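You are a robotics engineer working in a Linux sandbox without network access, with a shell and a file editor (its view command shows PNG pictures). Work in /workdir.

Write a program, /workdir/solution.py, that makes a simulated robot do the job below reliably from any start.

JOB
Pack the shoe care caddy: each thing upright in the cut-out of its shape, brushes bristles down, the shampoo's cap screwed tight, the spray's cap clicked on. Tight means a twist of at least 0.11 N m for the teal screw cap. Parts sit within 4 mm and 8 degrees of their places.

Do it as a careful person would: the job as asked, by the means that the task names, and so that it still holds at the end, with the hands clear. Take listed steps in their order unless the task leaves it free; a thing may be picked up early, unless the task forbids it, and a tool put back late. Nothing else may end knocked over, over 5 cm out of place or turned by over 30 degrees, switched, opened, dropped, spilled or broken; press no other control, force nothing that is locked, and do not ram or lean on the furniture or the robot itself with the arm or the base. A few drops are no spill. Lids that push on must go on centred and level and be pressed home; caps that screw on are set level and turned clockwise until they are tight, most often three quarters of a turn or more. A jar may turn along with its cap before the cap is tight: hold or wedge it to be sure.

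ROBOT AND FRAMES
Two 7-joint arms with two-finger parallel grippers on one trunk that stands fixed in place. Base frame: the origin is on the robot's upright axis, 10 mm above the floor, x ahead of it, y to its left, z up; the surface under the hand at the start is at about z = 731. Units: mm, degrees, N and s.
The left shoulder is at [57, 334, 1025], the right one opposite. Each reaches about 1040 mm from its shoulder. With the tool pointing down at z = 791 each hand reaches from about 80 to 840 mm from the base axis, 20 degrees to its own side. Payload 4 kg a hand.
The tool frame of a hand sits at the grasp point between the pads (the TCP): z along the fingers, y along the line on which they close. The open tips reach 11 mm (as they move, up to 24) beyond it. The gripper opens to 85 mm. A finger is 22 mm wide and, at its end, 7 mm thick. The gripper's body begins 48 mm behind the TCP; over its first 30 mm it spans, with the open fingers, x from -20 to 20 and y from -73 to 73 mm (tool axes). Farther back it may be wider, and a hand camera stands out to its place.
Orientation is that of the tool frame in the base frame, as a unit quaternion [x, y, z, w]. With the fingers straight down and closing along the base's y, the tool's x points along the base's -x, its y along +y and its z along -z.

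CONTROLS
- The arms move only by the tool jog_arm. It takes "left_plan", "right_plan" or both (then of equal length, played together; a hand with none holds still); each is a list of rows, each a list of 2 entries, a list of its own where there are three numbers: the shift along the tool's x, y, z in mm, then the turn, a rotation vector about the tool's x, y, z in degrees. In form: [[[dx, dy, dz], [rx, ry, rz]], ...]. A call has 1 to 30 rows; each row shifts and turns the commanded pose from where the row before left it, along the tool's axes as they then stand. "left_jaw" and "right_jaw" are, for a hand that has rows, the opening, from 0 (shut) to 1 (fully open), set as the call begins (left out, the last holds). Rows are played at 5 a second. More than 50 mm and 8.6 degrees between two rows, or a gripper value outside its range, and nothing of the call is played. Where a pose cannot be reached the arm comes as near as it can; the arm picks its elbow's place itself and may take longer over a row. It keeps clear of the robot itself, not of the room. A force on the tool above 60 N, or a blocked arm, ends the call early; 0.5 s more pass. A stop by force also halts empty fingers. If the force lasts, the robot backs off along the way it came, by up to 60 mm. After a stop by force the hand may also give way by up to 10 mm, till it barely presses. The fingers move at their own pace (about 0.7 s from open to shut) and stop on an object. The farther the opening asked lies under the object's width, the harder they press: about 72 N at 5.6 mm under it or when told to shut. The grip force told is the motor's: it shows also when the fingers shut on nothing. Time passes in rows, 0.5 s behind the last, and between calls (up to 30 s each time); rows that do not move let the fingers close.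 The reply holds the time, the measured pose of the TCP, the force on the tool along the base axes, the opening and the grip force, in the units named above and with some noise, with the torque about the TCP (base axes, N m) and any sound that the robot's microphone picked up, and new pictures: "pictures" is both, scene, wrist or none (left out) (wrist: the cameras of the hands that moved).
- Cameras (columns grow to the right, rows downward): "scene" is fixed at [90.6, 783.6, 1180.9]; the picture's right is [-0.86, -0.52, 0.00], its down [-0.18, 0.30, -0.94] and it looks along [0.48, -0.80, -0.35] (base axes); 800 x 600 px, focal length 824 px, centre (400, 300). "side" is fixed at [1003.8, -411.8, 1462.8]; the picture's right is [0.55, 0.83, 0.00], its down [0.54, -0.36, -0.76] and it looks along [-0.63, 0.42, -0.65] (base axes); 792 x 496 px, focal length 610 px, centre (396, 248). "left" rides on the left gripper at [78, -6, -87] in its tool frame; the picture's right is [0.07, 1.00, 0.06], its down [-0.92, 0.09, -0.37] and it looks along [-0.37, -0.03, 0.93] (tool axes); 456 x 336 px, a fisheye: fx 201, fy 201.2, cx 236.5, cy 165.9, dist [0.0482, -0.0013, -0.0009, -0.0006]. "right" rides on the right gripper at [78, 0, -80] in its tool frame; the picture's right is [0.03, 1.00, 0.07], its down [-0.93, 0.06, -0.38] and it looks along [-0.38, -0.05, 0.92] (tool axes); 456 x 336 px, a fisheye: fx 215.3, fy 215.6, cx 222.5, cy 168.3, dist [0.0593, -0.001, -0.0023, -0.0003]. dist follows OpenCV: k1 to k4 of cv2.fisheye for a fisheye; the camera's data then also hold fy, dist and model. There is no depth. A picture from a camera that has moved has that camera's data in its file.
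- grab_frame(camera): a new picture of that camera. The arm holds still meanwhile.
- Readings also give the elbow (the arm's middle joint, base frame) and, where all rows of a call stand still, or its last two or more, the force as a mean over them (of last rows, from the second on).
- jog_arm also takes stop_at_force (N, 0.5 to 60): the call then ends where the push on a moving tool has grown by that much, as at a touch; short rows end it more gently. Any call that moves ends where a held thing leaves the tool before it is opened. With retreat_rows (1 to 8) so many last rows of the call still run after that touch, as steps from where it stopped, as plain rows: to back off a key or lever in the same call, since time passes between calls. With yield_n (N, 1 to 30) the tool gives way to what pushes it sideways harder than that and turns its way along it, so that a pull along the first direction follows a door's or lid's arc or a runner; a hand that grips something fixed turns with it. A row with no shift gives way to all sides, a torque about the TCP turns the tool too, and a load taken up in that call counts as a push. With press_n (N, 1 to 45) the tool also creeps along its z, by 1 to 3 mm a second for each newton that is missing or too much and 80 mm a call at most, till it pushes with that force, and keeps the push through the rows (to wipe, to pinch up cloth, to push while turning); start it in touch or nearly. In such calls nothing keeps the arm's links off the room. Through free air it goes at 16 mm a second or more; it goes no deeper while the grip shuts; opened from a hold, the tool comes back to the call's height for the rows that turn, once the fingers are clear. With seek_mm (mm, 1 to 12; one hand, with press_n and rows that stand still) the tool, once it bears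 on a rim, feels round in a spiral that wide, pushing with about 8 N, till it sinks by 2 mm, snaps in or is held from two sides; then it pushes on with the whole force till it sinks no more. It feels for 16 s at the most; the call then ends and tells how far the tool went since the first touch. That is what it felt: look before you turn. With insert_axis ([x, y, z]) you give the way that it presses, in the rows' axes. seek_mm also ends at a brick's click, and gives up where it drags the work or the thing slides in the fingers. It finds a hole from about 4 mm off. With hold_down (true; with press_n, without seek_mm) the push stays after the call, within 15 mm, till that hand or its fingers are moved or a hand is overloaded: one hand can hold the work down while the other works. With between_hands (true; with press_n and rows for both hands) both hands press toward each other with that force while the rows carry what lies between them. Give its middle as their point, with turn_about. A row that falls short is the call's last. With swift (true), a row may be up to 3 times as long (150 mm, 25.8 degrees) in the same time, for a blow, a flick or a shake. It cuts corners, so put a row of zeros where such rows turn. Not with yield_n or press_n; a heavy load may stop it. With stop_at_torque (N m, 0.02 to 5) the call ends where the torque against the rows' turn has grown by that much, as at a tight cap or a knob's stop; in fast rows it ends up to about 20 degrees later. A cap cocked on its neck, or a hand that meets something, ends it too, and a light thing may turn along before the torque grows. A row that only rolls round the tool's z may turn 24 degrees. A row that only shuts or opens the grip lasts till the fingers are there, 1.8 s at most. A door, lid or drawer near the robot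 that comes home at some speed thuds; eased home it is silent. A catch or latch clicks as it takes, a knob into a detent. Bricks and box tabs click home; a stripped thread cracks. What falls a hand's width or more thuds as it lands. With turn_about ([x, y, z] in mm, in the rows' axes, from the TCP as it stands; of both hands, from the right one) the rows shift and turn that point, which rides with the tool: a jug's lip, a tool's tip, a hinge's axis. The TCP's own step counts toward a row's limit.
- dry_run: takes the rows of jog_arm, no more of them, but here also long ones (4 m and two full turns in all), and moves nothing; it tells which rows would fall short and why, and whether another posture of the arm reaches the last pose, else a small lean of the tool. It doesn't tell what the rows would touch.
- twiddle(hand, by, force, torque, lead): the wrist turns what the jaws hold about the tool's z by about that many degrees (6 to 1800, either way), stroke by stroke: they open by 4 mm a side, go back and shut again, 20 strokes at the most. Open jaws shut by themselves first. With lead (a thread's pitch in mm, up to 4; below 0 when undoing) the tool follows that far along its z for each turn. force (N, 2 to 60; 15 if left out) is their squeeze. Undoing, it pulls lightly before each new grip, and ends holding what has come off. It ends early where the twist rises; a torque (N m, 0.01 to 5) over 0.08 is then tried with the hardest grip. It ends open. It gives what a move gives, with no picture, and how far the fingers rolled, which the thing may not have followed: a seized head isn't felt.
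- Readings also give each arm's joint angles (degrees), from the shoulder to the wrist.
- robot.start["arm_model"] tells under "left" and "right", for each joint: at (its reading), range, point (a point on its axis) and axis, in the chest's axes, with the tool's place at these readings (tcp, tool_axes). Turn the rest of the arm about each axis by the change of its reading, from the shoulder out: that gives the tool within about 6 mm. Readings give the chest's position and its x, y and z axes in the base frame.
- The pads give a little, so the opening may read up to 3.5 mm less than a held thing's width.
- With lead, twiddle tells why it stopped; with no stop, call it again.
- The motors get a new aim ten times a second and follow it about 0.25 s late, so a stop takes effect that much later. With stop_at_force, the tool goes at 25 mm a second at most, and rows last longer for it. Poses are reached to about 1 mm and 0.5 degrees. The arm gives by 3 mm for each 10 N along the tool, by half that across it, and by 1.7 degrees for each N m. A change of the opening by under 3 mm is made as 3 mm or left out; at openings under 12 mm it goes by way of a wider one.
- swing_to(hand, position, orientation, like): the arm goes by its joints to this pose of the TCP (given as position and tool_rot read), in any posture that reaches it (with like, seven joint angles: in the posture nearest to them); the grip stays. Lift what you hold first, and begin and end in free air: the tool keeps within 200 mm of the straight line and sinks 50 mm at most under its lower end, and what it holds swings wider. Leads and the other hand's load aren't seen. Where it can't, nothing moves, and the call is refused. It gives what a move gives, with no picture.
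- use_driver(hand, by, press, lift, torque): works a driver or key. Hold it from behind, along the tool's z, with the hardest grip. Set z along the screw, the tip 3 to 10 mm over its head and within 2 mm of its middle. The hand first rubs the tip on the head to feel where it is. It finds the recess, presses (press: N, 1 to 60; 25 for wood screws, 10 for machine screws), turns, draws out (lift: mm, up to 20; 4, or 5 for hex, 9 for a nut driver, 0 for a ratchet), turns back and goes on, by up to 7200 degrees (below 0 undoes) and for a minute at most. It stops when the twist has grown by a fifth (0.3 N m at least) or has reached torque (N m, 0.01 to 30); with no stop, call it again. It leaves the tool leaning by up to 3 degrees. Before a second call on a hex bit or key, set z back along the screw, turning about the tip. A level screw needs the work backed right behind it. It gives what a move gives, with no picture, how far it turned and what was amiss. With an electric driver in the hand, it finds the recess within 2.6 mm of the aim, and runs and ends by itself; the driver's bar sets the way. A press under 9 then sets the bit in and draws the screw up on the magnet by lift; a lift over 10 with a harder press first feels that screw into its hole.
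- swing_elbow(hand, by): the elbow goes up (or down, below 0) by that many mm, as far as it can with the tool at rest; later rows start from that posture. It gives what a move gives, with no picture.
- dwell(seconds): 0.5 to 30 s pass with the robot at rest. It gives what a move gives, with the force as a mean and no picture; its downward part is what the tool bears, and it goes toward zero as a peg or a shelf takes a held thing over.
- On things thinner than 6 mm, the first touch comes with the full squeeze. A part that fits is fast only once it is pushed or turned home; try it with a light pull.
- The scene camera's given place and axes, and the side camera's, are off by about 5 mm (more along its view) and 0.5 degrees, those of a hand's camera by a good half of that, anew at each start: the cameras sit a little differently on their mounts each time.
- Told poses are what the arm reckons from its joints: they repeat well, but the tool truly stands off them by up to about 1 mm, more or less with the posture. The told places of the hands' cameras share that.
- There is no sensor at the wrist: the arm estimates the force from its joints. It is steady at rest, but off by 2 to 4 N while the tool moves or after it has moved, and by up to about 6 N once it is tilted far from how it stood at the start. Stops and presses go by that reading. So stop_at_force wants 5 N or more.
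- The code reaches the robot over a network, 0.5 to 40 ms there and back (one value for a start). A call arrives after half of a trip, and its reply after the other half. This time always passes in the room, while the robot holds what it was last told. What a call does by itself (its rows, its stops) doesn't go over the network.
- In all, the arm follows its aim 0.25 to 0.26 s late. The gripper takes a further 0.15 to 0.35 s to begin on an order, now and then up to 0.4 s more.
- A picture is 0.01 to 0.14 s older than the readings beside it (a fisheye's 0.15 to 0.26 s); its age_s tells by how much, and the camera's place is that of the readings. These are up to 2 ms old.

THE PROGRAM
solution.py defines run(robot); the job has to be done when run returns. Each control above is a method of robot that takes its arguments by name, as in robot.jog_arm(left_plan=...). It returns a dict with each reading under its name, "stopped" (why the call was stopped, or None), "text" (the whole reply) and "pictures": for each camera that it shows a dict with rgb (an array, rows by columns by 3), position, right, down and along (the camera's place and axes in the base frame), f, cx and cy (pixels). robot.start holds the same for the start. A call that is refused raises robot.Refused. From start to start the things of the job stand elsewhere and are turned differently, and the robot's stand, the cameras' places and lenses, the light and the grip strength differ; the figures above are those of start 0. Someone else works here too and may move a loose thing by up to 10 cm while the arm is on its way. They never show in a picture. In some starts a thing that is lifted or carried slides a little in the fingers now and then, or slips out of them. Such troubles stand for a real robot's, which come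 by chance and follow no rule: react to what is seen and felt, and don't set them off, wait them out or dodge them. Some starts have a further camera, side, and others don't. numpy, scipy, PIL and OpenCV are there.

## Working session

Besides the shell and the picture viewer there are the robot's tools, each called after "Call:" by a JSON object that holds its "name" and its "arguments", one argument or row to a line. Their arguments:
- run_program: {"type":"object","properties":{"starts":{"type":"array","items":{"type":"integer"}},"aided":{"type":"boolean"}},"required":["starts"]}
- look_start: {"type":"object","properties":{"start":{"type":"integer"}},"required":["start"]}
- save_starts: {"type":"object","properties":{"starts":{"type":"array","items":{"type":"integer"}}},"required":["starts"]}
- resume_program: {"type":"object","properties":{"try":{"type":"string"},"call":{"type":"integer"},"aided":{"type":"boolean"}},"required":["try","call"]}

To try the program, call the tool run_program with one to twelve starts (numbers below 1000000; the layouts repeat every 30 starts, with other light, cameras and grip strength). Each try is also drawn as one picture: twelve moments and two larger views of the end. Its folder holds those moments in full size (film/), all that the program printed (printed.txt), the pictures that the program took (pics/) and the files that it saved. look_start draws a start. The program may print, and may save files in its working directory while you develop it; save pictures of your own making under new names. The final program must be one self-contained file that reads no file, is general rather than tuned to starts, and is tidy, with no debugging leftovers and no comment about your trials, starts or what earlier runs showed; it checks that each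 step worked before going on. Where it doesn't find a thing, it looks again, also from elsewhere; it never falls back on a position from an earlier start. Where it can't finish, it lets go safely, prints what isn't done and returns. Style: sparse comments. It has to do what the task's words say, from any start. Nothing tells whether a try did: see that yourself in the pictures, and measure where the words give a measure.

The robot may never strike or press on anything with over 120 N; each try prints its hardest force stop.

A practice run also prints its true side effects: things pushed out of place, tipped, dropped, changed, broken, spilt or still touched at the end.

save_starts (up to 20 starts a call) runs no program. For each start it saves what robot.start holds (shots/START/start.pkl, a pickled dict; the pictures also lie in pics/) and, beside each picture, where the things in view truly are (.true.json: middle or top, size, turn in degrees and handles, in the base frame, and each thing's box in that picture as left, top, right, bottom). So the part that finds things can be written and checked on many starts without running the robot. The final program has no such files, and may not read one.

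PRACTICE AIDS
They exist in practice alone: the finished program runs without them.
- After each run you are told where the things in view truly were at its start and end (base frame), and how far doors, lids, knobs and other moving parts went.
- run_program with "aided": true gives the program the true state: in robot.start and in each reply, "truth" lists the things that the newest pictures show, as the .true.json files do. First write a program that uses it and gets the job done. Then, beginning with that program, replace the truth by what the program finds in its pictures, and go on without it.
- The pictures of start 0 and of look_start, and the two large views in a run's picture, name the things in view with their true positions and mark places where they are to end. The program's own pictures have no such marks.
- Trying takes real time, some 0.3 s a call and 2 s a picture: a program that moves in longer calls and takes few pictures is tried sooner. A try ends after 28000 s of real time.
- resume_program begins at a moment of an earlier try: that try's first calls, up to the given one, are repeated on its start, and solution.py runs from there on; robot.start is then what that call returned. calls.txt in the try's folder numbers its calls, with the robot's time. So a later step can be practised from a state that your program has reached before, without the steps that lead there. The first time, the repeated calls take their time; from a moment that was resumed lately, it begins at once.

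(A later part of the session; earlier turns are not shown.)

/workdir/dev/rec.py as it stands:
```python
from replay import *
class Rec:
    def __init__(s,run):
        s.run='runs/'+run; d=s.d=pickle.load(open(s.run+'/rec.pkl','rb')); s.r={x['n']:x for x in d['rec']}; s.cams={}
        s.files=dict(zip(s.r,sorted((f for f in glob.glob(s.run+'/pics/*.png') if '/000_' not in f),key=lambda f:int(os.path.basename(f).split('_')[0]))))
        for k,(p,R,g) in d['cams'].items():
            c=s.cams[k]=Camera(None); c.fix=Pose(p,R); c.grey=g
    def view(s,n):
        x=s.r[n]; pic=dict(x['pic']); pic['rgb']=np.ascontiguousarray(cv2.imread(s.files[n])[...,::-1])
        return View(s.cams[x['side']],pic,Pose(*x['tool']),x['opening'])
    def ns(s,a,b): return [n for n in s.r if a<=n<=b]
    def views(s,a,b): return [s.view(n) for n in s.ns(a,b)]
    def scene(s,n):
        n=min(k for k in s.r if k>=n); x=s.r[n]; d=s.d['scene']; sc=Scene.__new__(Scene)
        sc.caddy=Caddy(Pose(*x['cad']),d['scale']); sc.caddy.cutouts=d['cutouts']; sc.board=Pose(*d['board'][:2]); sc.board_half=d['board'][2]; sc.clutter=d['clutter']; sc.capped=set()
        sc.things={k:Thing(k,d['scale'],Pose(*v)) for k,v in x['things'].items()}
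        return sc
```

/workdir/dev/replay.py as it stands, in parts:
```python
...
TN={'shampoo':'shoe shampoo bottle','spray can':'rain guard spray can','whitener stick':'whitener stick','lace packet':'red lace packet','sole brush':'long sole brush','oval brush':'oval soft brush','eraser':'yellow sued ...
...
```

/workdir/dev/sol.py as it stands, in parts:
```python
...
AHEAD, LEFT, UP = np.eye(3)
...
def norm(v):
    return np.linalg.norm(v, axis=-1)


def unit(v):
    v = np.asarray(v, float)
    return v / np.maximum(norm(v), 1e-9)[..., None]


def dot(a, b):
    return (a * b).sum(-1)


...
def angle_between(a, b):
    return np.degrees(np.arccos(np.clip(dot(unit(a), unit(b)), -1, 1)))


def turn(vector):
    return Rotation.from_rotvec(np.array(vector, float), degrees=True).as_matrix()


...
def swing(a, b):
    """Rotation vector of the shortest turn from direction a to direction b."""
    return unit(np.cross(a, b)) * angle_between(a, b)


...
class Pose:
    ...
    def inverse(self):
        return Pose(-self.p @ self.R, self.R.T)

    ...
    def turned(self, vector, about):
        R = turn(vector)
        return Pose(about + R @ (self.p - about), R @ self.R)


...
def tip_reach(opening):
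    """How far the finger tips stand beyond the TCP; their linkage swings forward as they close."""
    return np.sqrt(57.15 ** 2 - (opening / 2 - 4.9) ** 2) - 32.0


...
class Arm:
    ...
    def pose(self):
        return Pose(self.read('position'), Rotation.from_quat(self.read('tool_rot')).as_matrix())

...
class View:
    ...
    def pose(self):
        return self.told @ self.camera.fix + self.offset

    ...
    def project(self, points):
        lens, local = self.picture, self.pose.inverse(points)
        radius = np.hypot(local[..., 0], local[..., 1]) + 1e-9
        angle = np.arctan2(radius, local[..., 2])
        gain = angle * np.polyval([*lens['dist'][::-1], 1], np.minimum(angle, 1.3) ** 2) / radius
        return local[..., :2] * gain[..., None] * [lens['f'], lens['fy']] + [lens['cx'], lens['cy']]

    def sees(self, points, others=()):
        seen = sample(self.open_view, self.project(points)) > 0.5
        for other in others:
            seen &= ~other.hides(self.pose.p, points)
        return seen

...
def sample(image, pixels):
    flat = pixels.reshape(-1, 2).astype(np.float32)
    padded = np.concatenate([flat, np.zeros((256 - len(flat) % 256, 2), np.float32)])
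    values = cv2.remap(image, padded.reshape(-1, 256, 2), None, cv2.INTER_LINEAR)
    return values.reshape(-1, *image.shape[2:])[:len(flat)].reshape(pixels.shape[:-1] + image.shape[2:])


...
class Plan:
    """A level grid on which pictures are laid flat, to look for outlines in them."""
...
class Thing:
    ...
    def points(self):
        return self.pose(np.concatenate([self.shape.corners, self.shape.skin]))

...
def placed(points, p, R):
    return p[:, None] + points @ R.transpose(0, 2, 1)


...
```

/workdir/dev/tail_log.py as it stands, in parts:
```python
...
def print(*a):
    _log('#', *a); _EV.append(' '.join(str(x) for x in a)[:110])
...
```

View /workdir/viz/a.png

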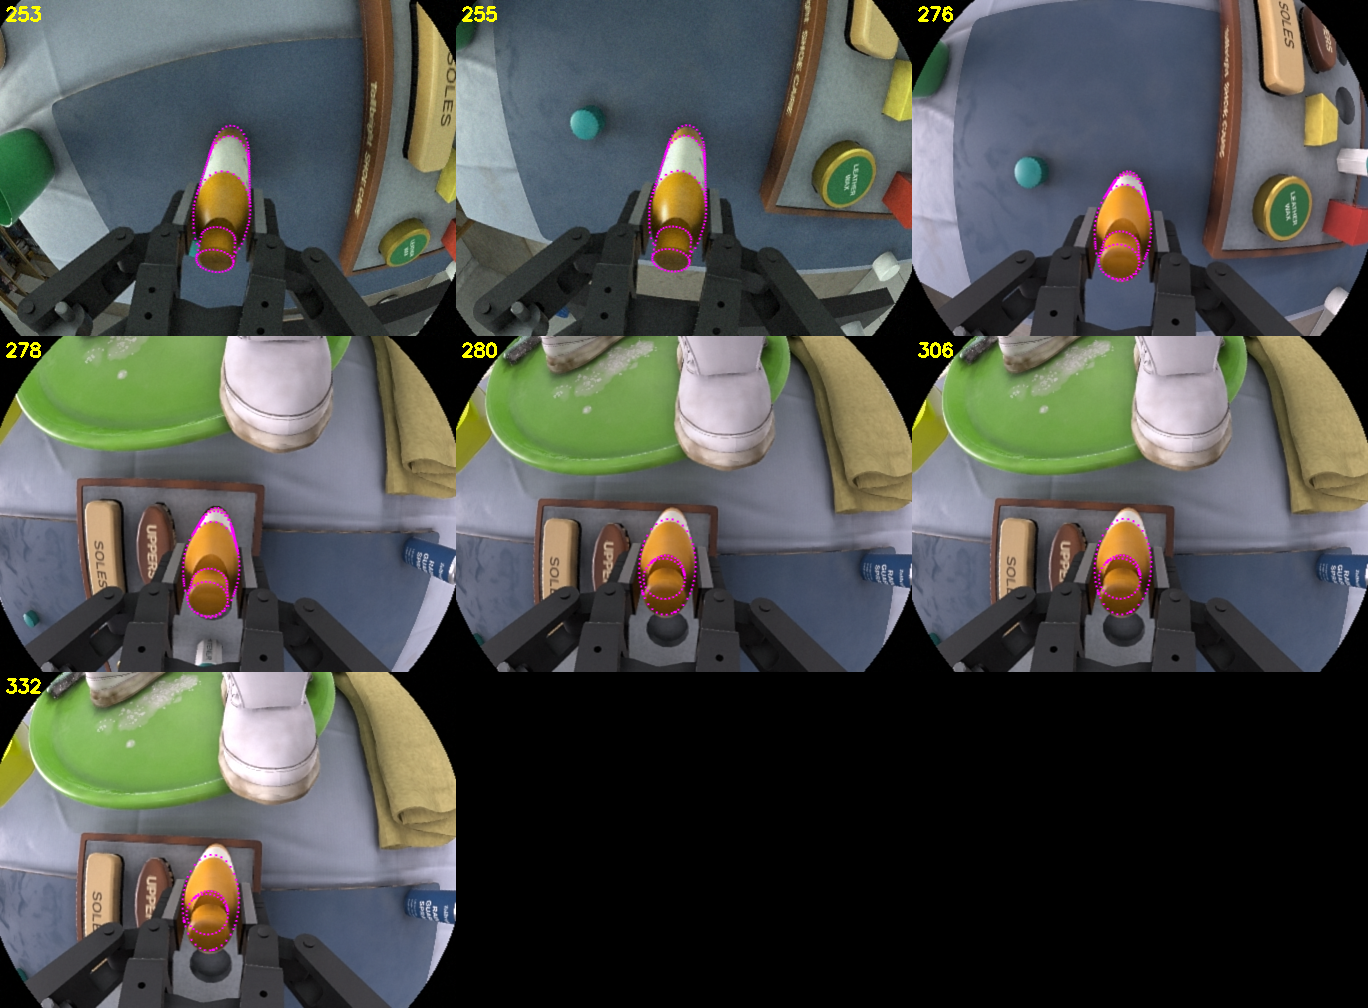

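```bash
cd /workdir && for r in 016_start19 016_start1; do grep "see_hold\|SETBACK\|> reach_for\|< lower" runs/$r/log.txt | sed -e 's/vs pose.*vs seems//' -e 's/  */ /g' | awk '!/< lower/ || p!~/< lower/ {print} {p=$0}' | cut -c1-130; done
```

```text
 180 379.2 > reach_for right cost 6.3 w 22.5 grasp [-4. 0. 40.] lean 15/15 end [ 541. -347. 715.]
 189 389.0 < see_hold 0.31 [-0.2 0.01 -0.18] [ 0. 0. -0.] err [ 0.7 -0.7 -0.1] tilt 0 yaw 0.2
 190 393.8 ! SETBACK the eraser slipped out of the fingers
 198 408.8 > reach_for right cost 0.6 w 22.5 grasp [ 0. 0. 41.] lean 0/0 end [ 595. -142. 727.]
 208 422.8 < see_hold 0.96 [-0.55 0.04 0.87] [ 0. 0.5 -0.1] err [0.3 0.1 0.7] tilt 0 yaw -0.5
 211 427.4 < see_hold 0.92 [-0.34 -0.11 -0.01] [ 0. -0.3 -0.1] err [1.1 0.4 0.3] tilt 1 yaw 0.0
 214 432.8 < lower eraser gap 0.3 off [ 0.72 -0.43]
 231 470.5 > reach_for left cost 0.7 w 30.1 grasp [ 0. 0. 42.] lean 0/0 end [ 511. -172. 727.]
 240 480.7 < see_hold 0.66 [-0.03 0.3 0.38] [ 0.1 1. -0.1] err [ 0.6 -0.6 1.4] tilt 0 yaw -0.3
 242 483.7 < see_hold 0.72 [-0.06 0.06 -0.15] [ 0. -1.2 -0. ] err [ 0. -0.5 0.9] tilt 0 yaw -0.1
 245 489.0 < lower oval brush gap 0.6 off [ 0.17 -0.17]
 262 531.8 > reach_for right cost 2.4 w 30.1 grasp [ 0. 0. 51.] lean 0/0 end [ 547. -213. 727.]
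 271 539.1 < see_hold 0.78 [-0.2 0.23 1.05] [ 0. -0.5 0.1] err [ 0.5 -0.9 1.5] tilt 0 yaw 0.2
 274 544.6 < see_hold 0.82 [ 0.1 -0.31 -0.46] [-0. 0.4 -0. ] err [ 1. -0.4 1. ] tilt 0 yaw -0.2
 277 550.0 < lower sole brush gap 0.9 off [0.6 0.1]
 294 588.4 > reach_for right cost 6.3 w 51.5 grasp [-4. 0. 42.] lean 14/15 end [ 678. -144. 727.]
 303 601.9 < see_hold 0.67 [ 0.33 0.34 -0.08] [-0.1 0.3 0. ] err [0.2 0.3 0.5] tilt 26 yaw 0.0
 305 606.5 < see_hold 0.65 [ 0.2 -0.06 0.03] [-0.1 -0.1 0. ] err [ 0.6 -0.3 0.5] tilt 1 yaw 0.0
 308 612.3 < lower wax tin gap 1.7 off [-0.05 0.49]
 335 676.5 > reach_for right cost 28.7 w 21.1 grasp [-22. 0. 51.] lean 30/30 end [610. 28. 727.]
 346 698.8 < see_hold 0.64 [-0.21 0.31 0.16] [ 0.1 -0.4 0.1] err [ 1.6 -0.1 -0.2] tilt 90 yaw 0.0
 349 707.9 < see_hold 0.65 [-0.59 0.16 -0.77] [0.1 0.6 0.1] err [ 0.6 0.4 -0.2] tilt 90 yaw 0.0
 352 712.0 < lower whitener stick gap -0.6 off [0.41 0.26]
 371 758.2 > reach_for right cost 14.1 w 21.1 grasp [-18. 0. 81.] lean 45/45 end [449. 10. 715.]
 380 771.2 < see_hold 0.81 [-0.61 -0.1 0.8 ] [ 0.1 0.2 -0.1] err [-0.1 1. 1.3] tilt 90 yaw 0.0
 383 776.9 < see_hold 0.57 [ 0.82 -0.25 -0.32] [ 0. 1.3 -0.1] err [ 1.3 -0.2 0.4] tilt 0 yaw 0.1
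 386 780.6 < lower whitener stick gap 0.3 off [ 0.43 -0.02]
 396 803.5 > reach_for right cost 0.1 w 22.5 grasp [ 0. 0. 56.] lean 0/0 end [600. -81. 727.]
 405 811.9 < see_hold 0.37 [1.02 0.04 0.51] [-0. 0.7 0. ] err [0. 1.2 0.4] tilt 0 yaw 1.1
 407 813.9 < see_hold 0.62 [-0.21 0.21 0.09] [-0.1 -0.3 0. ] err [0.6 0.9 0.5] tilt 0 yaw 1.0
 410 819.6 < lower whitener stick gap -0.6 off [0.36 0.47]
 426 855.5 > reach_for right cost 1.1 w 32.1 grasp [ 0. 0. 57.] lean 0/0 end [652. -60. 727.]
 435 862.8 < see_hold 0.78 [ 0.65 -0.01 -0.4 ] [ 0.1 0.3 -0. ] err [ 0.2 -0.5 -0. ] tilt 0 yaw 0.0
 437 866.8 < see_hold 0.88 [ 0.02 -0.05 0.4 ] [ 0. -0. -0.] err [0. 0. 0.1] tilt 0 yaw 0.3
 440 872.5 < lower lace packet gap 0.1 off [-0.14 0.15]
 458 911.7 > reach_for right cost 0.4 w 28.7 grasp [ 0. 0. 76.] lean 0/0 end [ 480. -130. 727.]
 468 927.9 < see_hold 0.60 [ 0.15 -0.01 0.14] [ 0. -0.1 0. ] err [1. 0.1 0.6] tilt 0 yaw 0.4
 470 930.5 < see_hold 0.63 [-0.41 0.23 -0.15] [-0. -0.1 0. ] err [1.1 0.5 0.5] tilt 0 yaw 0.9
 474 933.7 < see_hold 0.61 [0.74 0.26 1.06] [-0. -1. 0.] err [0.7 0.1 5.6] tilt 0 yaw -0.1
 477 938.6 < lower shampoo gap 5.3 off [ 0.79 -0.42]
 493 971.0 > reach_for left cost 1.3 w 24.3 grasp [ 0. 0. 28.] lean 0/0 end [ 479. -130. 812.]
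 503 985.4 < see_hold 0.67 [-0.29 0.13 -0.13] [0. 0.1 0. ] err [ 0.4 -1.2 -0.9] tilt 0 yaw 0.0
 505 987.6 < see_hold 0.65 [0.33 0.08 0.37] [ 0. -0.7 0. ] err [-0. -0.7 -0.8] tilt 0 yaw 0.0
 508 992.5 < lower screw cap gap 6.0 off [ 0.45 -0.36]
 517 1012.2 > reach_for right cost 2.5 w 24.3 grasp [ 0. 0. 28.] lean 0/0 end [ 479. -129. 817.]
 634 1263.6 > reach_for right cost 17.5 w 38.5 grasp [11. 0. 83.] lean 45/45 end [ 566. -370. 715.]
 643 1278.9 < see_hold 0.39 [0.53 0.01 0.05] [0. 0.3 0. ] err [ 0.1 -1.4 0.9] tilt 90 yaw 0.0
 645 1282.7 < see_hold 0.70 [ 9.8 0.01 15.65] [-0. 9.6 -0. ] err [0.8 0.2 0.6] tilt 1 yaw 0.0
 648 1286.5 < see_hold 0.75 [-2.2 -0.02 -1.5 ] [ 0.1 -1.6 0.1] err [ 1.2 -7.6 -5.8] tilt 9 yaw 0.0
 651 1290.5 < lower spray can gap -3.5 off [ 0.07 -0.21]
 661 1314.0 > reach_for right cost 0.1 w 38.5 grasp [ 0. 0. 88.] lean 0/0 end [ 547. -103. 728.]
 670 1323.0 < see_hold 0.41 [ 0.56 0.16 -0.37] [ 0.1 0.4 -0. ] err [ 1. 0.2 -0.8] tilt 0 yaw 0.0
 672 1325.8 < see_hold 0.38 [-20.51 -0.1 -0.74] [ -0. -13.4 -0. ] err [ 0.5 0.1 -0.3] tilt 0 yaw 0.0
 674 1327.6 < see_hold 0.50 [-26.29 0.03 -9.4 ] [ 0.1 -17.8 0. ] err [-6. 1.2 -2.6] tilt 13 yaw 0.0
 677 1335.2 < see_hold 0.53 [ 0.54 0.02 -0.12] [0.1 0.2 0. ] err [15.6 -7.2 -8.2] tilt 32 yaw 0.0
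 680 1339.9 < lower spray can gap 6.6 off [-0.1 0.17]
 705 1371.1 < see_hold 0.44 [-0.03 0.01 -0.21] [0. 0.1 0. ] err [-14.1 6.9 -7.5] tilt 31 yaw 0.0
 708 1374.6 < lower spray can gap 13.0 off [-0.45 3.6 ]
 732 1401.4 < see_hold 0.44 [ 0. 0.04 -0.14] [0.1 0.1 0. ] err [-14.6 7.3 -7.2] tilt 31 yaw 0.0
 735 1405.3 < lower spray can gap 12.8 off [-0.71 4.18]
 756 1429.9 ! SETBACK the spray can did not go into its place
 759 1437.2 < see_hold 0.57 [0.28 0.04 0.03] [0. 1.3 0. ] err [ 5.3 -15.7 -7.7] tilt 31 yaw 0.0
 762 1441.6 < see_hold 0.58 [-11.74 -0.02 -2.47] [ 0. -9.7 0. ] err [ 5.4 -16.5 -6.9] tilt 30 yaw 0.0
 764 1443.3 < see_hold 0.59 [-0.07 -0. -0.5 ] [ 0. -0.2 0. ] err [ 5.3 -16.7 -14.5] tilt 40 yaw 0.0
 767 1447.2 < lower spray can gap -7.8 off [0. 0.13]
 785 1485.3 > reach_for right cost 14.3 w 38.5 grasp [-15. 0. 73.] lean 0/0 end [416. 89. 735.]
 794 1499.2 < see_hold 0.63 [-1.03 -0.21 -0.23] [-0. 1.1 -0.2] err [ 1.5 -0. 0.4] tilt 90 yaw 0.0
 796 1501.2 < see_hold 0.60 [-2.46 0.03 17.39] [ 0. -6.5 -0. ] err [-0.6 2.7 10.9] tilt 85 yaw 0.0
 798 1502.7 < see_hold 0.61 [ 0.12 0.24 -1.91] [ 0. 1.4 -0. ] err [ 1.1 0.7 -0.1] tilt 91 yaw 0.0
 801 1506.3 < lower spray can gap -0.1 off [0.34 0.05]
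 819 1544.7 > reach_for right cost 9.3 w 38.5 grasp [-11. 0. 83.] lean 45/45 end [410. -16. 715.]
 828 1559.7 < see_hold 0.44 [-1.85 0.25 1.57] [-0. -1.3 0. ] err [ 0.4 -0.1 0.9] tilt 90 yaw 0.0
 831 1565.6 < see_hold 0.50 [0.59 0.28 0.33] [-0. 0.7 0. ] err [0.5 1.3 0.8] tilt 0 yaw 0.0
 834 1569.1 < lower spray can gap 0.2 off [0.54 0.62]
 844 1590.1 > reach_for right cost 0.1 w 38.5 grasp [ 0. 0. 88.] lean 0/0 end [ 548. -104. 727.]
 854 1600.5 < see_hold 0.46 [0.48 0.12 0.09] [ 0.1 0.3 -0. ] err [ 0.5 0.5 -0.6] tilt 0 yaw 0.0
 856 1603.7 < see_hold 0.31 [-0.59 -0.09 -0.56] [ 0.1 -0.1 -0. ] err [ 0.6 0.3 -0.1] tilt 0 yaw 0.0
 859 1609.1 < lower spray can gap -0.2 off [0.03 0.19]
 874 1640.4 > reach_for right cost 0.6 w 37.9 grasp [ 0. 0. 33.] lean 0/0 end [ 548. -106. 815.]
 884 1652.7 < see_hold 0.90 [-0.1 0.12 0.27] [ 0. -1.1 0. ] err [0.7 0.6 0.5] tilt 0 yaw 0.0
 886 1655.5 < see_hold 0.78 [-0.03 0.03 -0.28] [-0. 0.3 -0. ] err [-0.3 0.4 -0.8] tilt 0 yaw 0.0
 889 1661.0 < lower spray cap gap 7.4 off [ 0.41 -0.27]
 73 172.6 > reach_for right cost 2.3 w 21.3 grasp [ 0. 0. 44.] lean 0/0 end [606. -10. 678.]
 82 183.5 < see_hold 0.88 [-0.26 0.1 0.42] [-0. -0.4 -0. ] err [ 0. -0.4 -0.4] tilt 0 yaw -0.7
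 85 191.2 < see_hold 0.88 [-0.09 0.02 0.09] [ 0. 1.3 -0. ] err [-1.3 -0.7 -1.3] tilt 0 yaw -0.6
 88 196.3 < lower eraser gap 1.6 off [ 0.63 -0.32]
 105 232.6 > reach_for left cost 1.6 w 28.7 grasp [ 0. 0. 49.] lean 0/0 end [530. -50. 677.]
 114 241.1 < see_hold 0.82 [-0.33 0.19 0.02] [ 0. 1. -0.] err [ 0.7 -0.7 0.6] tilt 0 yaw 0.0
 116 244.7 < see_hold 0.84 [-6.81 -0.07 7.18] [ 0. -11.4 -0. ] err [1. 0.2 2.2] tilt 0 yaw 0.5
 118 246.4 < see_hold 0.79 [0.85 0.15 0.18] [0.1 0.6 0. ] err [-1.2 -1. -5.3] tilt 11 yaw 0.4
 121 251.4 < lower oval brush gap 3.5 off [-0.13 0.05]
 131 269.1 > reach_for left cost 0.7 w 28.7 grasp [ 0. 0. 41.] lean 12/0 end [531. -49. 678.]
 140 277.2 < see_hold 0.74 [ 0.07 0.02 -0.32] [ 0. -0.9 -0. ] err [-0.2 -0.1 -0.9] tilt 12 yaw 0.2
 142 278.7 < see_hold 0.74 [-0.5 0.09 -0.49] [-0. -0.5 0.1] err [-0.2 0.4 -0.5] tilt 2 yaw 0.6
 145 284.0 < lower oval brush gap 0.3 off [ 0.23 -0.28]
 163 328.8 > reach_for left cost 3.4 w 28.5 grasp [ 0. 0. 50.] lean 0/0 end [571. -84. 678.]
 173 343.9 < see_hold 0.89 [-0.56 -0.27 -0.42] [-0.1 0.4 0. ] err [ 1.2 0.4 -0.3] tilt 0 yaw -0.3
 175 346.1 < see_hold 0.81 [ 0.71 0.3 -0.04] [0.1 0.9 0.2] err [1. 0.4 0.6] tilt 0 yaw -0.1
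 178 349.8 < lower sole brush gap 11.4 off [ 0.47 -0.15]
 204 401.8 > reach_for right cost 1.9 w 48.9 grasp [ 0. 0. 38.] lean 0/0 end [683. -0. 678.]
 209 412.2 ! SETBACK the wax tin is no longer where it was
 226 452.4 > reach_for left cost 1.1 w 48.9 grasp [ 0. 0. 38.] lean 0/0 end [683. -0. 678.]
 235 462.0 < see_hold 0.83 [ 0.58 0.19 -1.15] [ 0.1 -0.3 -0. ] err [ 0.4 0.3 -0.3] tilt 0 yaw 0.0
 237 467.2 < see_hold 0.90 [ 0.16 -0.07 -0.09] [-0. 0.3 -0. ] err [ 0.3 0. -0.7] tilt 0 yaw 0.0
 240 472.9 < lower wax tin gap 1.7 off [ 0.37 -0.83]
 256 510.1 > reach_for left cost 0.1 w 21.3 grasp [ 0. 0. 55.] lean 0/0 end [601. 48. 678.]
 265 520.4 < see_hold 0.59 [-0.27 0.26 0.12] [-0. 0. 0.] err [ 0.6 -0.1 -0.7] tilt 0 yaw -2.7
 266 522.3 ! SETBACK the whitener stick slipped out of the fingers
 281 549.5 > reach_for left cost 0.0 w 21.3 grasp [ 0. 0. 55.] lean 0/0 end [601. 48. 678.]
 291 559.3 < see_hold 0.57 [ 0.03 0.05 -0.12] [0. 0.4 0. ] err [ 0.1 0.6 -0.3] tilt 0 yaw -0.2
 293 561.1 < see_hold 0.66 [-0.22 0.07 -0.09] [0. 0. 0.] err [ 0.6 -0.1 0.1] tilt 0 yaw 0.7
 296 566.5 < lower whitener stick gap -0.0 off [0.24 0.09]
 311 598.6 > reach_for right cost 1.5 w 30.5 grasp [ 0. 0. 55.] lean 0/0 end [647. 76. 678.]
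 320 605.9 < see_hold 0.91 [ 0.71 -0.05 -0.18] [-0. -0.2 0. ] err [-0.3 -0.7 0.1] tilt 0 yaw 0.4
 322 609.4 < see_hold 0.84 [0.27 0.11 1.84] [-0. -0.2 0. ] err [-0.4 -0.8 3.2] tilt 0 yaw -0.3
 325 614.6 < lower lace packet gap 3.3 off [0.31 0.28]
 351 669.8 > reach_for left cost 20.7 w 27.3 grasp [24. 0. 23.] lean 15/15 end [556. 169. 690.]
 360 683.1 < see_hold 0.79 [-0.07 0.35 0.57] [0. 1.9 0.1] err [ 1. -0.4 -1.1] tilt 90 yaw 0.0
 362 688.7 < see_hold 0.81 [ 0.65 -0.16 -0.41] [-0. -1.1 -0. ] err [ 0. -0.2 0.2] tilt 91 yaw 0.0
 365 692.5 < lower shampoo gap 0.1 off [-0.09 -0.06]
 383 729.7 > reach_for left cost 9.4 w 27.3 grasp [12. 0. 69.] lean 45/45 end [634. 225. 666.]
 393 748.4 < see_hold 0.69 [0.9 0.05 0.63] [0. 0.9 0. ] err [-0.1 -0.7 0.5] tilt 90 yaw 0.0
 397 758.7 < see_hold 0.81 [-1.22 0.12 -0.68] [-0. -1.5 0.1] err [ 0.5 -0.2 -0. ] tilt 0 yaw -0.1
 400 762.2 < lower shampoo gap 0.6 off [ 0.34 -0. ]
 409 776.9 > reach_for left cost 0.2 w 27.3 grasp [ 0. 0. 74.] lean 0/0 end [494. -15. 677.]
 418 788.0 < see_hold 0.64 [-1.02 0.37 -0.47] [-0. -0.6 0. ] err [-0.1 0.3 0.3] tilt 0 yaw -0.3
 421 792.2 < see_hold 0.52 [ 0.07 -0.11 0.31] [ 0.1 0.1 -0. ] err [1. 0.3 0.5] tilt 1 yaw -0.5
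 424 797.5 < lower shampoo gap 1.6 off [0.06 0.14]
 441 836.4 > reach_for right cost 2.0 w 23.3 grasp [ 0. 0. 27.] lean 0/0 end [495. -15. 759.]
 451 851.6 < see_hold 0.79 [-0.58 0.09 -0.19] [ 0. -0. 0.] err [-0.3 -0.3 -0.7] tilt 0 yaw 0.0
 453 854.1 < see_hold 0.59 [ 1.22 0. -0.81] [-0. 10.9 0. ] err [-0.1 -0.3 -0.7] tilt 0 yaw 0.0
 456 858.4 < lower screw cap gap 4.7 off [0.28 0.27]
 465 873.7 > reach_for right cost 2.5 w 23.3 grasp [ 0. 0. 27.] lean 0/0 end [494. -15. 764.]
 510 1012.5 > reach_for right cost 2.2 w 36.7 grasp [-4. 0. 84.] lean 15/15 end [553. 20. 678.]
 520 1025.0 < see_hold 0.42 [ 0.24 -0.34 -0.3 ] [ 0.1 0.1 -0. ] err [-0. -0.5 0.6] tilt 0 yaw 0.0
 522 1028.9 < see_hold 0.46 [-0.33 -0.07 0.23] [ 0.1 -0.3 -0. ] err [-0.4 -0.2 0.5] tilt 0 yaw 0.0
 525 1033.8 < lower spray can gap 2.2 off [0.87 0.83]
 541 1070.2 > reach_for right cost 0.2 w 36.1 grasp [ 0. 0. 32.] lean 0/0 end [553. 20. 761.]
 550 1078.6 < see_hold 0.77 [ 0.85 0.09 -0.57] [-0. 4.7 0. ] err [-1.2 0.5 -1.3] tilt 0 yaw 0.0
 552 1082.3 < see_hold 0.84 [ 0.01 0.12 -0.42] [-0. 0.1 0. ] err [ 0.4 0.1 -1.8] tilt 0 yaw 0.0
 555 1088.8 < lower spray cap gap 0.6 off [ 0.55 -0.01]
```

```bash
cd /workdir && cat > dev/holds.py <<'EOF'
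from rec import *
def holds(runs):
    """(run, name, ref n, ref view, pose at grip, n, view, true shift in tool frame, true tilt change)"""
    for run in runs:
        r=Rec(run); ref=None
        for n,x in r.r.items():
            if not x['hold']: ref=None; continue
            name=x['hold'][0]; t=x['truth'].get(TN[name]); tool=Pose(*x['tool'])
            if t is None: continue
            c=tool.inverse(np.array(t['centre'],float))
            if ref is None: ref=(n,r.view(n),Pose(*x['hold'][1:]),c,t['tilt']-(tool@Pose(*x['hold'][1:])).tilt); continue
            yield r,name,ref[0],ref[1],ref[2],n,r.view(n),c-ref[3],t['tilt']-(tool@ref[2]).tilt-ref[4]
ALL=[os.path.basename(f[:-8]) for f in sorted(glob.glob('runs/0[1-9]*/rec.pkl')) if int(f[5:8])>=13 and int(f[5:8])!=14]
if __name__=='__main__':
    k=0
    for r,name,n0,v0,P,n,v,d,dt in holds(sys.argv[1:] or ALL):
        k+=1
        if norm(d)>1.6 or abs(dt)>1.5: print(r.run,name,n0,n,'tool',d.round(1),'world',(v.tool.R@d).round(1),'tilt %.1f'%dt)
    print(k)
EOF
python dev/holds.py
```

```text
runs/013_start0 shampoo 290 294 tool [-0.7  1.1 -1.2] world [0.3 1.1 1.3] tilt -0.3
runs/013_start0 spray can 790 792 tool [-0.2 -0.1 15.8] world [ -0.1   0.2 -15.8] tilt 1.0
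runs/013_start0 spray can 790 794 tool [-1.2 -0.2 16.2] world [  1.9  -1.8 -16. ] tilt 0.6
runs/013_start0 spray can 790 796 tool [-0.5  0.1 16.1] world [  0.   -0.  -16.1] tilt 1.1
runs/015_start8 sole brush 139 141 tool [ 0.2 -0.  -0.6] world [0.  0.2 0.6] tilt 4.2
runs/015_start8 shampoo 283 285 tool [-0.7  0.3  2.8] world [ 0.  -0.3 -2.9] tilt 0.0
runs/015_start8 shampoo 283 311 tool [-0.5  0.3  2.2] world [ 0.  -0.3 -2.2] tilt -0.2
runs/015_start8 spray can 445 447 tool [-0.2  1.   3.5] world [-0.8  1.3 -3.3] tilt 1.0
runs/016_start1 eraser 82 85 tool [ 1.6 -0.3 -0.9] world [1.3 1.1 0.9] tilt -0.2
runs/016_start1 oval brush 114 116 tool [-0.  -0.5  1.6] world [-0.3  0.4 -1.6] tilt 0.2
runs/016_start1 oval brush 114 118 tool [-0.1 -0.5  2.1] world [ 0.1  0.6 -2. ] tilt 0.3
runs/016_start1 oval brush 140 142 tool [ 0.4 -0.5  0.3] world [-0.1 -0.6 -0.3] tilt 2.2
runs/016_start1 lace packet 320 322 tool [0.6 0.2 3.1] world [ 0.6  0.1 -3.1] tilt -0.1
runs/016_start1 shampoo 360 362 tool [0.6 0.1 1.5] world [-0.8 -0.6 -1.3] tilt 1.0
runs/016_start1 spray cap 550 552 tool [-1.6  0.5 -0.5] world [-1.6  0.4  0.5] tilt -0.2
runs/016_start19 whitener stick 346 349 tool [-1.5  0.7  0.8] world [-1.7  0.7  0. ] tilt 0.1
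runs/016_start19 shampoo 468 472 tool [-0.5 -1.1  4.3] world [-0.9  0.9 -4.3] tilt -0.0
runs/016_start19 shampoo 468 474 tool [ 0.1 -0.7  5. ] world [-0.2  0.7 -5. ] tilt -0.2
runs/016_start19 spray can 670 759 tool [ 0.3 -2.1  0.5] world [-2.1 -0.1 -0.2] tilt 0.3
runs/016_start19 spray can 670 762 tool [-0.2 -1.8  0.6] world [-1.8 -0.3 -0.6] tilt 0.4
runs/016_start19 spray can 670 764 tool [ 0.1 -1.7  0.7] world [-1.8  0.  -0.5] tilt 0.8
runs/016_start19 spray can 794 796 tool [-2.8 -0.1 10.6] world [  1.9  -2.  -10.6] tilt -5.3
runs/016_start19 spray can 794 798 tool [-2.3  0.2 10.8] world [  0.9  -0.6 -11. ] tilt -5.2
runs/016_start19 spray cap 884 886 tool [-0.6  0.8 -1.3] world [1.  0.3 1.3] tilt 0.1
119
```

```bash
cd /workdir && cat > dev/t_hold.py <<'EOF'
from holds import *
def grain(v,eps=0.01,sig=1.0):
    image=cv2.GaussianBlur(np.sqrt(v.rgb),(0,0),sig)
    gx,gy=cv2.Sobel(image,-1,1,0),cv2.Sobel(image,-1,0,1)
    pair=np.dstack([(gx*gx-gy*gy).sum(2),(2*gx*gy).sum(2)])
    return pair/(norm(pair)[...,None]+eps)
def first_hit(self, eye, points, margin):
    rate = (points - eye) @ self.normals.T
    share = (self.offsets - self.normals @ eye + margin) / np.where(rate == 0, 1e-9, rate)
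    enter = np.maximum.reduceat(np.where(rate < 0, share, 0), self.first, axis=1)
    leave = np.minimum.reduceat(np.where(rate >= 0, share, np.inf), self.first, axis=1)
    return np.where(enter < leave, enter, np.inf).min(1)
def template(th,v):
    eye=v.pose.p
    frame=Pose(th.centre,turn(swing(UP,th.centre-eye)))
    grid=Plan(frame,(150,150),th.shape.radius/60).points.reshape(-1,3)
    s=first_hit(th.shape,th.pose.inverse(eye),th.pose.inverse(grid),0.6)
    P=(eye+(grid-eye)*s[:,None])[np.isfinite(s)]
    t=sample(grain(v),v.project(P)); k=v.sees(P)&(norm(t)>0.5)
    P,t=P[k],t[k]; st=len(P)//500+1
    return v.tool.inverse(P[::st]),t[::st]
def track(P,t,v,pads,downs):
    g=grain(v)
    def score(H):
        R=turn(H[:,2:]*LEFT); Q=placed(P-pads,pads+np.c_[H[:,0],0*H[:,0],H[:,1]],R)
        px=v.project(v.tool(Q)); seen=sample(v.open_view,px)
        s=(dot(sample(g,px),t)*seen).sum(1)/np.maximum(seen@dot(t,t),0.6*dot(t,t).sum())
        d=downs[:,[0,2]]; a=np.maximum(H[:,:2]@d.T,0); side=norm(H[:,None,:2]-a[...,None]*d).min(1)
        return s,s-0.025*side-0.012*np.abs(H[:,2])-0.003*norm(H[:,:2])
    H=np.array([(*(d[[0,2]]*s),r) for d in downs for s in np.arange(0,26,1.) for r in range(-12,13,3)])
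    s0=score(np.zeros((1,3)))[0][0]
    for step in (1,1,0.5,0.25,0):
        s,m=score(H); b=m.argmax(); h=H[b]; H=h+np.array(list(product((-1,0,1),repeat=3)))*[step,step,1.5*step]
    return h,s[b],s0
E=[]
for r,name,n0,v0,Pg,n,v,d,dt in holds(sys.argv[1:] or ALL):
    th=Thing(name,r.d['scene']['scale'],v0.tool@Pg)
    P,t=template(th,v0); pads=UP*(tip_reach(v.opening)-8)
    a,b=[unit(-w.tool.R[2]*[1,0,1]) for w in (v0,v)]
    downs=unit(np.linspace(a,b,int(angle_between(a,b)/10)+1))
    h,s,s0=track(P,t,v,pads,downs)
    new=Pg.turned(h[2]*LEFT,pads)+np.array([h[0],0,h[1]])
    e=(new(th.shape.centre)-Pg(th.shape.centre)-d)[[0,2]]; E.append([*e,s,*h])
    if norm(d)>1.6 or abs(dt)>1.5 or norm(h)>0.8 or s<0.5: print(r.run[5:],'%-14s'%name,n0,n,'true',d[[0,2]].round(1),'%.0f'%dt,'found',h,'err',e.round(1),'s %.2f s0 %.2f n %d'%(s,s0,len(P)))
E=np.array(E); print(np.percentile(np.abs(E),[5,50,90,100],axis=0))
EOF
time python dev/t_hold.py
```

```text
013_start0 shampoo        290 294 true [-0.7 -1.2] -0 found [-0.46  0.46  0.  ] err [0.2 1.6] s 0.68 s0 0.67 n 468
013_start0 spray can      790 792 true [-0.2 15.8] 1 found [-0. 15.  0.] err [ 0.2 -0.8] s 0.57 s0 0.06 n 422
013_start0 spray can      790 794 true [-1.2 16.2] 1 found [-0.   15.75  0.  ] err [ 1.2 -0.4] s 0.50 s0 0.12 n 422
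013_start0 spray can      790 796 true [-0.5 16.1] 1 found [-0.   15.75  0.  ] err [ 0.5 -0.4] s 0.51 s0 0.08 n 422
013_start0 spray cap      824 826 true [-0.1 -0. ] -0 found [-0.25 -0.75  0.  ] err [-0.1 -0.7] s 0.48 s0 0.39 n 479
015_start8 oval brush     108 110 true [-0.3  1.5] -0 found [-0.01  2.25  0.  ] err [0.3 0.8] s 0.76 s0 0.40 n 442
015_start8 sole brush     139 141 true [ 0.2 -0.6] 4 found [0. 0. 0.] err [-0.2  0.6] s 0.82 s0 0.82 n 416
015_start8 lace packet    252 254 true [-0.3  0.3] 0 found [0.   0.   1.12] err [ 0.5 -0.3] s 0.85 s0 0.83 n 377
015_start8 shampoo        283 285 true [-0.7  2.8] 0 found [-0.02  2.15  0.  ] err [ 0.7 -0.7] s 0.77 s0 0.52 n 496
015_start8 shampoo        283 311 true [-0.5  2.2] -0 found [-0.51  2.18  0.  ] err [-0.  0.] s 0.81 s0 0.63 n 496
015_start8 screw cap      338 341 true [0.7 0.7] -0 found [-0.26  0.97  0.  ] err [-0.9  0.3] s 0.51 s0 0.50 n 480
015_start8 spray can      445 447 true [-0.2  3.5] 1 found [ 0.81  3.36 -1.5 ] err [ 0.6 -0. ] s 0.49 s0 0.13 n 475
015_start8 spray cap      476 478 true [1.  0.6] -0 found [0.   0.25 0.  ] err [-1.  -0.3] s 0.31 s0 0.30 n 460
016_start1 eraser         82 85 true [ 1.6 -0.9] -0 found [0. 0. 0.] err [-1.6  0.9] s 0.55 s0 0.55 n 497
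016_start1 oval brush     114 116 true [-0.   1.6] 0 found [0. 1. 0.] err [ 0.  -0.6] s 0.70 s0 0.62 n 495
016_start1 oval brush     114 118 true [-0.1  2.1] 0 found [-0.19  0.98  0.  ] err [-0.1 -1.1] s 0.72 s0 0.66 n 495
016_start1 oval brush     140 142 true [0.4 0.3] 2 found [0. 0. 0.] err [-0.4 -0.3] s 0.86 s0 0.86 n 495
016_start1 lace packet    320 322 true [0.6 3.1] -0 found [-0.    2.25  0.75] err [-0.4 -0.9] s 0.62 s0 0.50 n 486
016_start1 shampoo        360 362 true [0.6 1.5] 1 found [ 0.49  0.22 -0.75] err [-0.3 -1.1] s 0.53 s0 0.48 n 421
016_start1 spray cap      550 552 true [-1.6 -0.5] -0 found [-0.25 -0.25  0.  ] err [1.3 0.3] s 0.65 s0 0.63 n 485
016_start19 whitener stick 346 349 true [-1.5  0.8] 0 found [-0.25 -0.25  0.  ] err [ 1.3 -1.1] s 0.47 s0 0.46 n 381
016_start19 whitener stick 380 383 true [-0.2 -0.3] -0 found [0. 0. 0.] err [0.2 0.3] s 0.48 s0 0.48 n 417
016_start19 shampoo        468 472 true [-0.5  4.3] -0 found [-0.02  3.5   0.  ] err [ 0.5 -0.8] s 0.54 s0 0.35 n 399
016_start19 shampoo        468 474 true [0.1 5. ] -0 found [-0.02  4.75  0.  ] err [-0.1 -0.3] s 0.51 s0 0.27 n 399
016_start19 spray can      643 645 true [ 0.1 -1.1] 1 found [0. 0. 0.] err [-0.1  1.1] s 0.47 s0 0.47 n 358
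016_start19 spray can      643 648 true [ 0.2 -1. ] -1 found [0. 0. 0.] err [-0.2  1. ] s 0.36 s0 0.36 n 358
016_start19 spray can      670 672 true [-0.2  0.5] 0 found [-0.    0.75  0.  ] err [0.2 0.3] s 0.48 s0 0.45 n 457
016_start19 spray can      670 674 true [-0.8  0.4] -0 found [-0.    0.75  0.  ] err [0.8 0.4] s 0.49 s0 0.44 n 457
016_start19 spray can      670 677 true [1.1 0.5] 1 found [-0.    1.25  0.38] err [-1.   0.8] s 0.48 s0 0.40 n 457
016_start19 spray can      670 705 true [-0.5  0.2] 0 found [-0.18  0.73  0.  ] err [0.4 0.5] s 0.44 s0 0.43 n 457
016_start19 spray can      670 732 true [-0.2  0.8] 0 found [-0.18  0.73  0.  ] err [ 0. -0.] s 0.46 s0 0.45 n 457
016_start19 spray can      670 759 true [0.3 0.5] 0 found [0.07 0.48 0.  ] err [-0.2  0. ] s 0.46 s0 0.44 n 457
016_start19 spray can      670 762 true [-0.2  0.6] 0 found [0.5  0.25 0.  ] err [ 0.7 -0.4] s 0.48 s0 0.41 n 457
016_start19 spray can      670 764 true [0.1 0.7] 1 found [0.25 0.25 0.  ] err [ 0.2 -0.5] s 0.45 s0 0.43 n 457
016_start19 spray can      794 796 true [-2.8 10.6] -5 found [-1.48  9.25 -2.62] err [ 1.2 -0.6] s 0.71 s0 0.12 n 488
016_start19 spray can      794 798 true [-2.3 10.8] -5 found [-1.48 10.25 -2.62] err [0.8 0.2] s 0.73 s0 0.13 n 488
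016_start19 spray can      828 831 true [0.2 0.5] -0 found [0.25 0.   0.  ] err [ 0.  -0.5] s 0.49 s0 0.49 n 487
016_start19 spray can      854 856 true [-0.8  0.5] -0 found [-0.25 -0.25  0.  ] err [ 0.5 -0.8] s 0.37 s0 0.34 n 499
016_start19 spray cap      884 886 true [-0.6 -1.3] 0 found [0.   0.   0.38] err [0.6 1.3] s 0.52 s0 0.52 n 487
016_start6 shampoo        379 381 true [ 0.8 -0. ] -0 found [0.   0.25 1.12] err [-0.5  0.2] s 0.66 s0 0.64 n 392
016_start6 spray cap      511 513 true [0.5 0.2] -0 found [0.   0.25 0.  ] err [-0.5  0.1] s 0.44 s0 0.44 n 481
[[ 0.03  0.02  0.46  0.    0.    0.  ]
 [ 0.36  0.44  0.79  0.    0.25  0.  ]
 [ 0.96  1.04  0.9   0.25  1.43  0.75]
 [ 1.62  1.63  0.98  1.48 15.75  2.62]]
real	0m9.963s
user	0m17.688s
sys	0m1.186s
```

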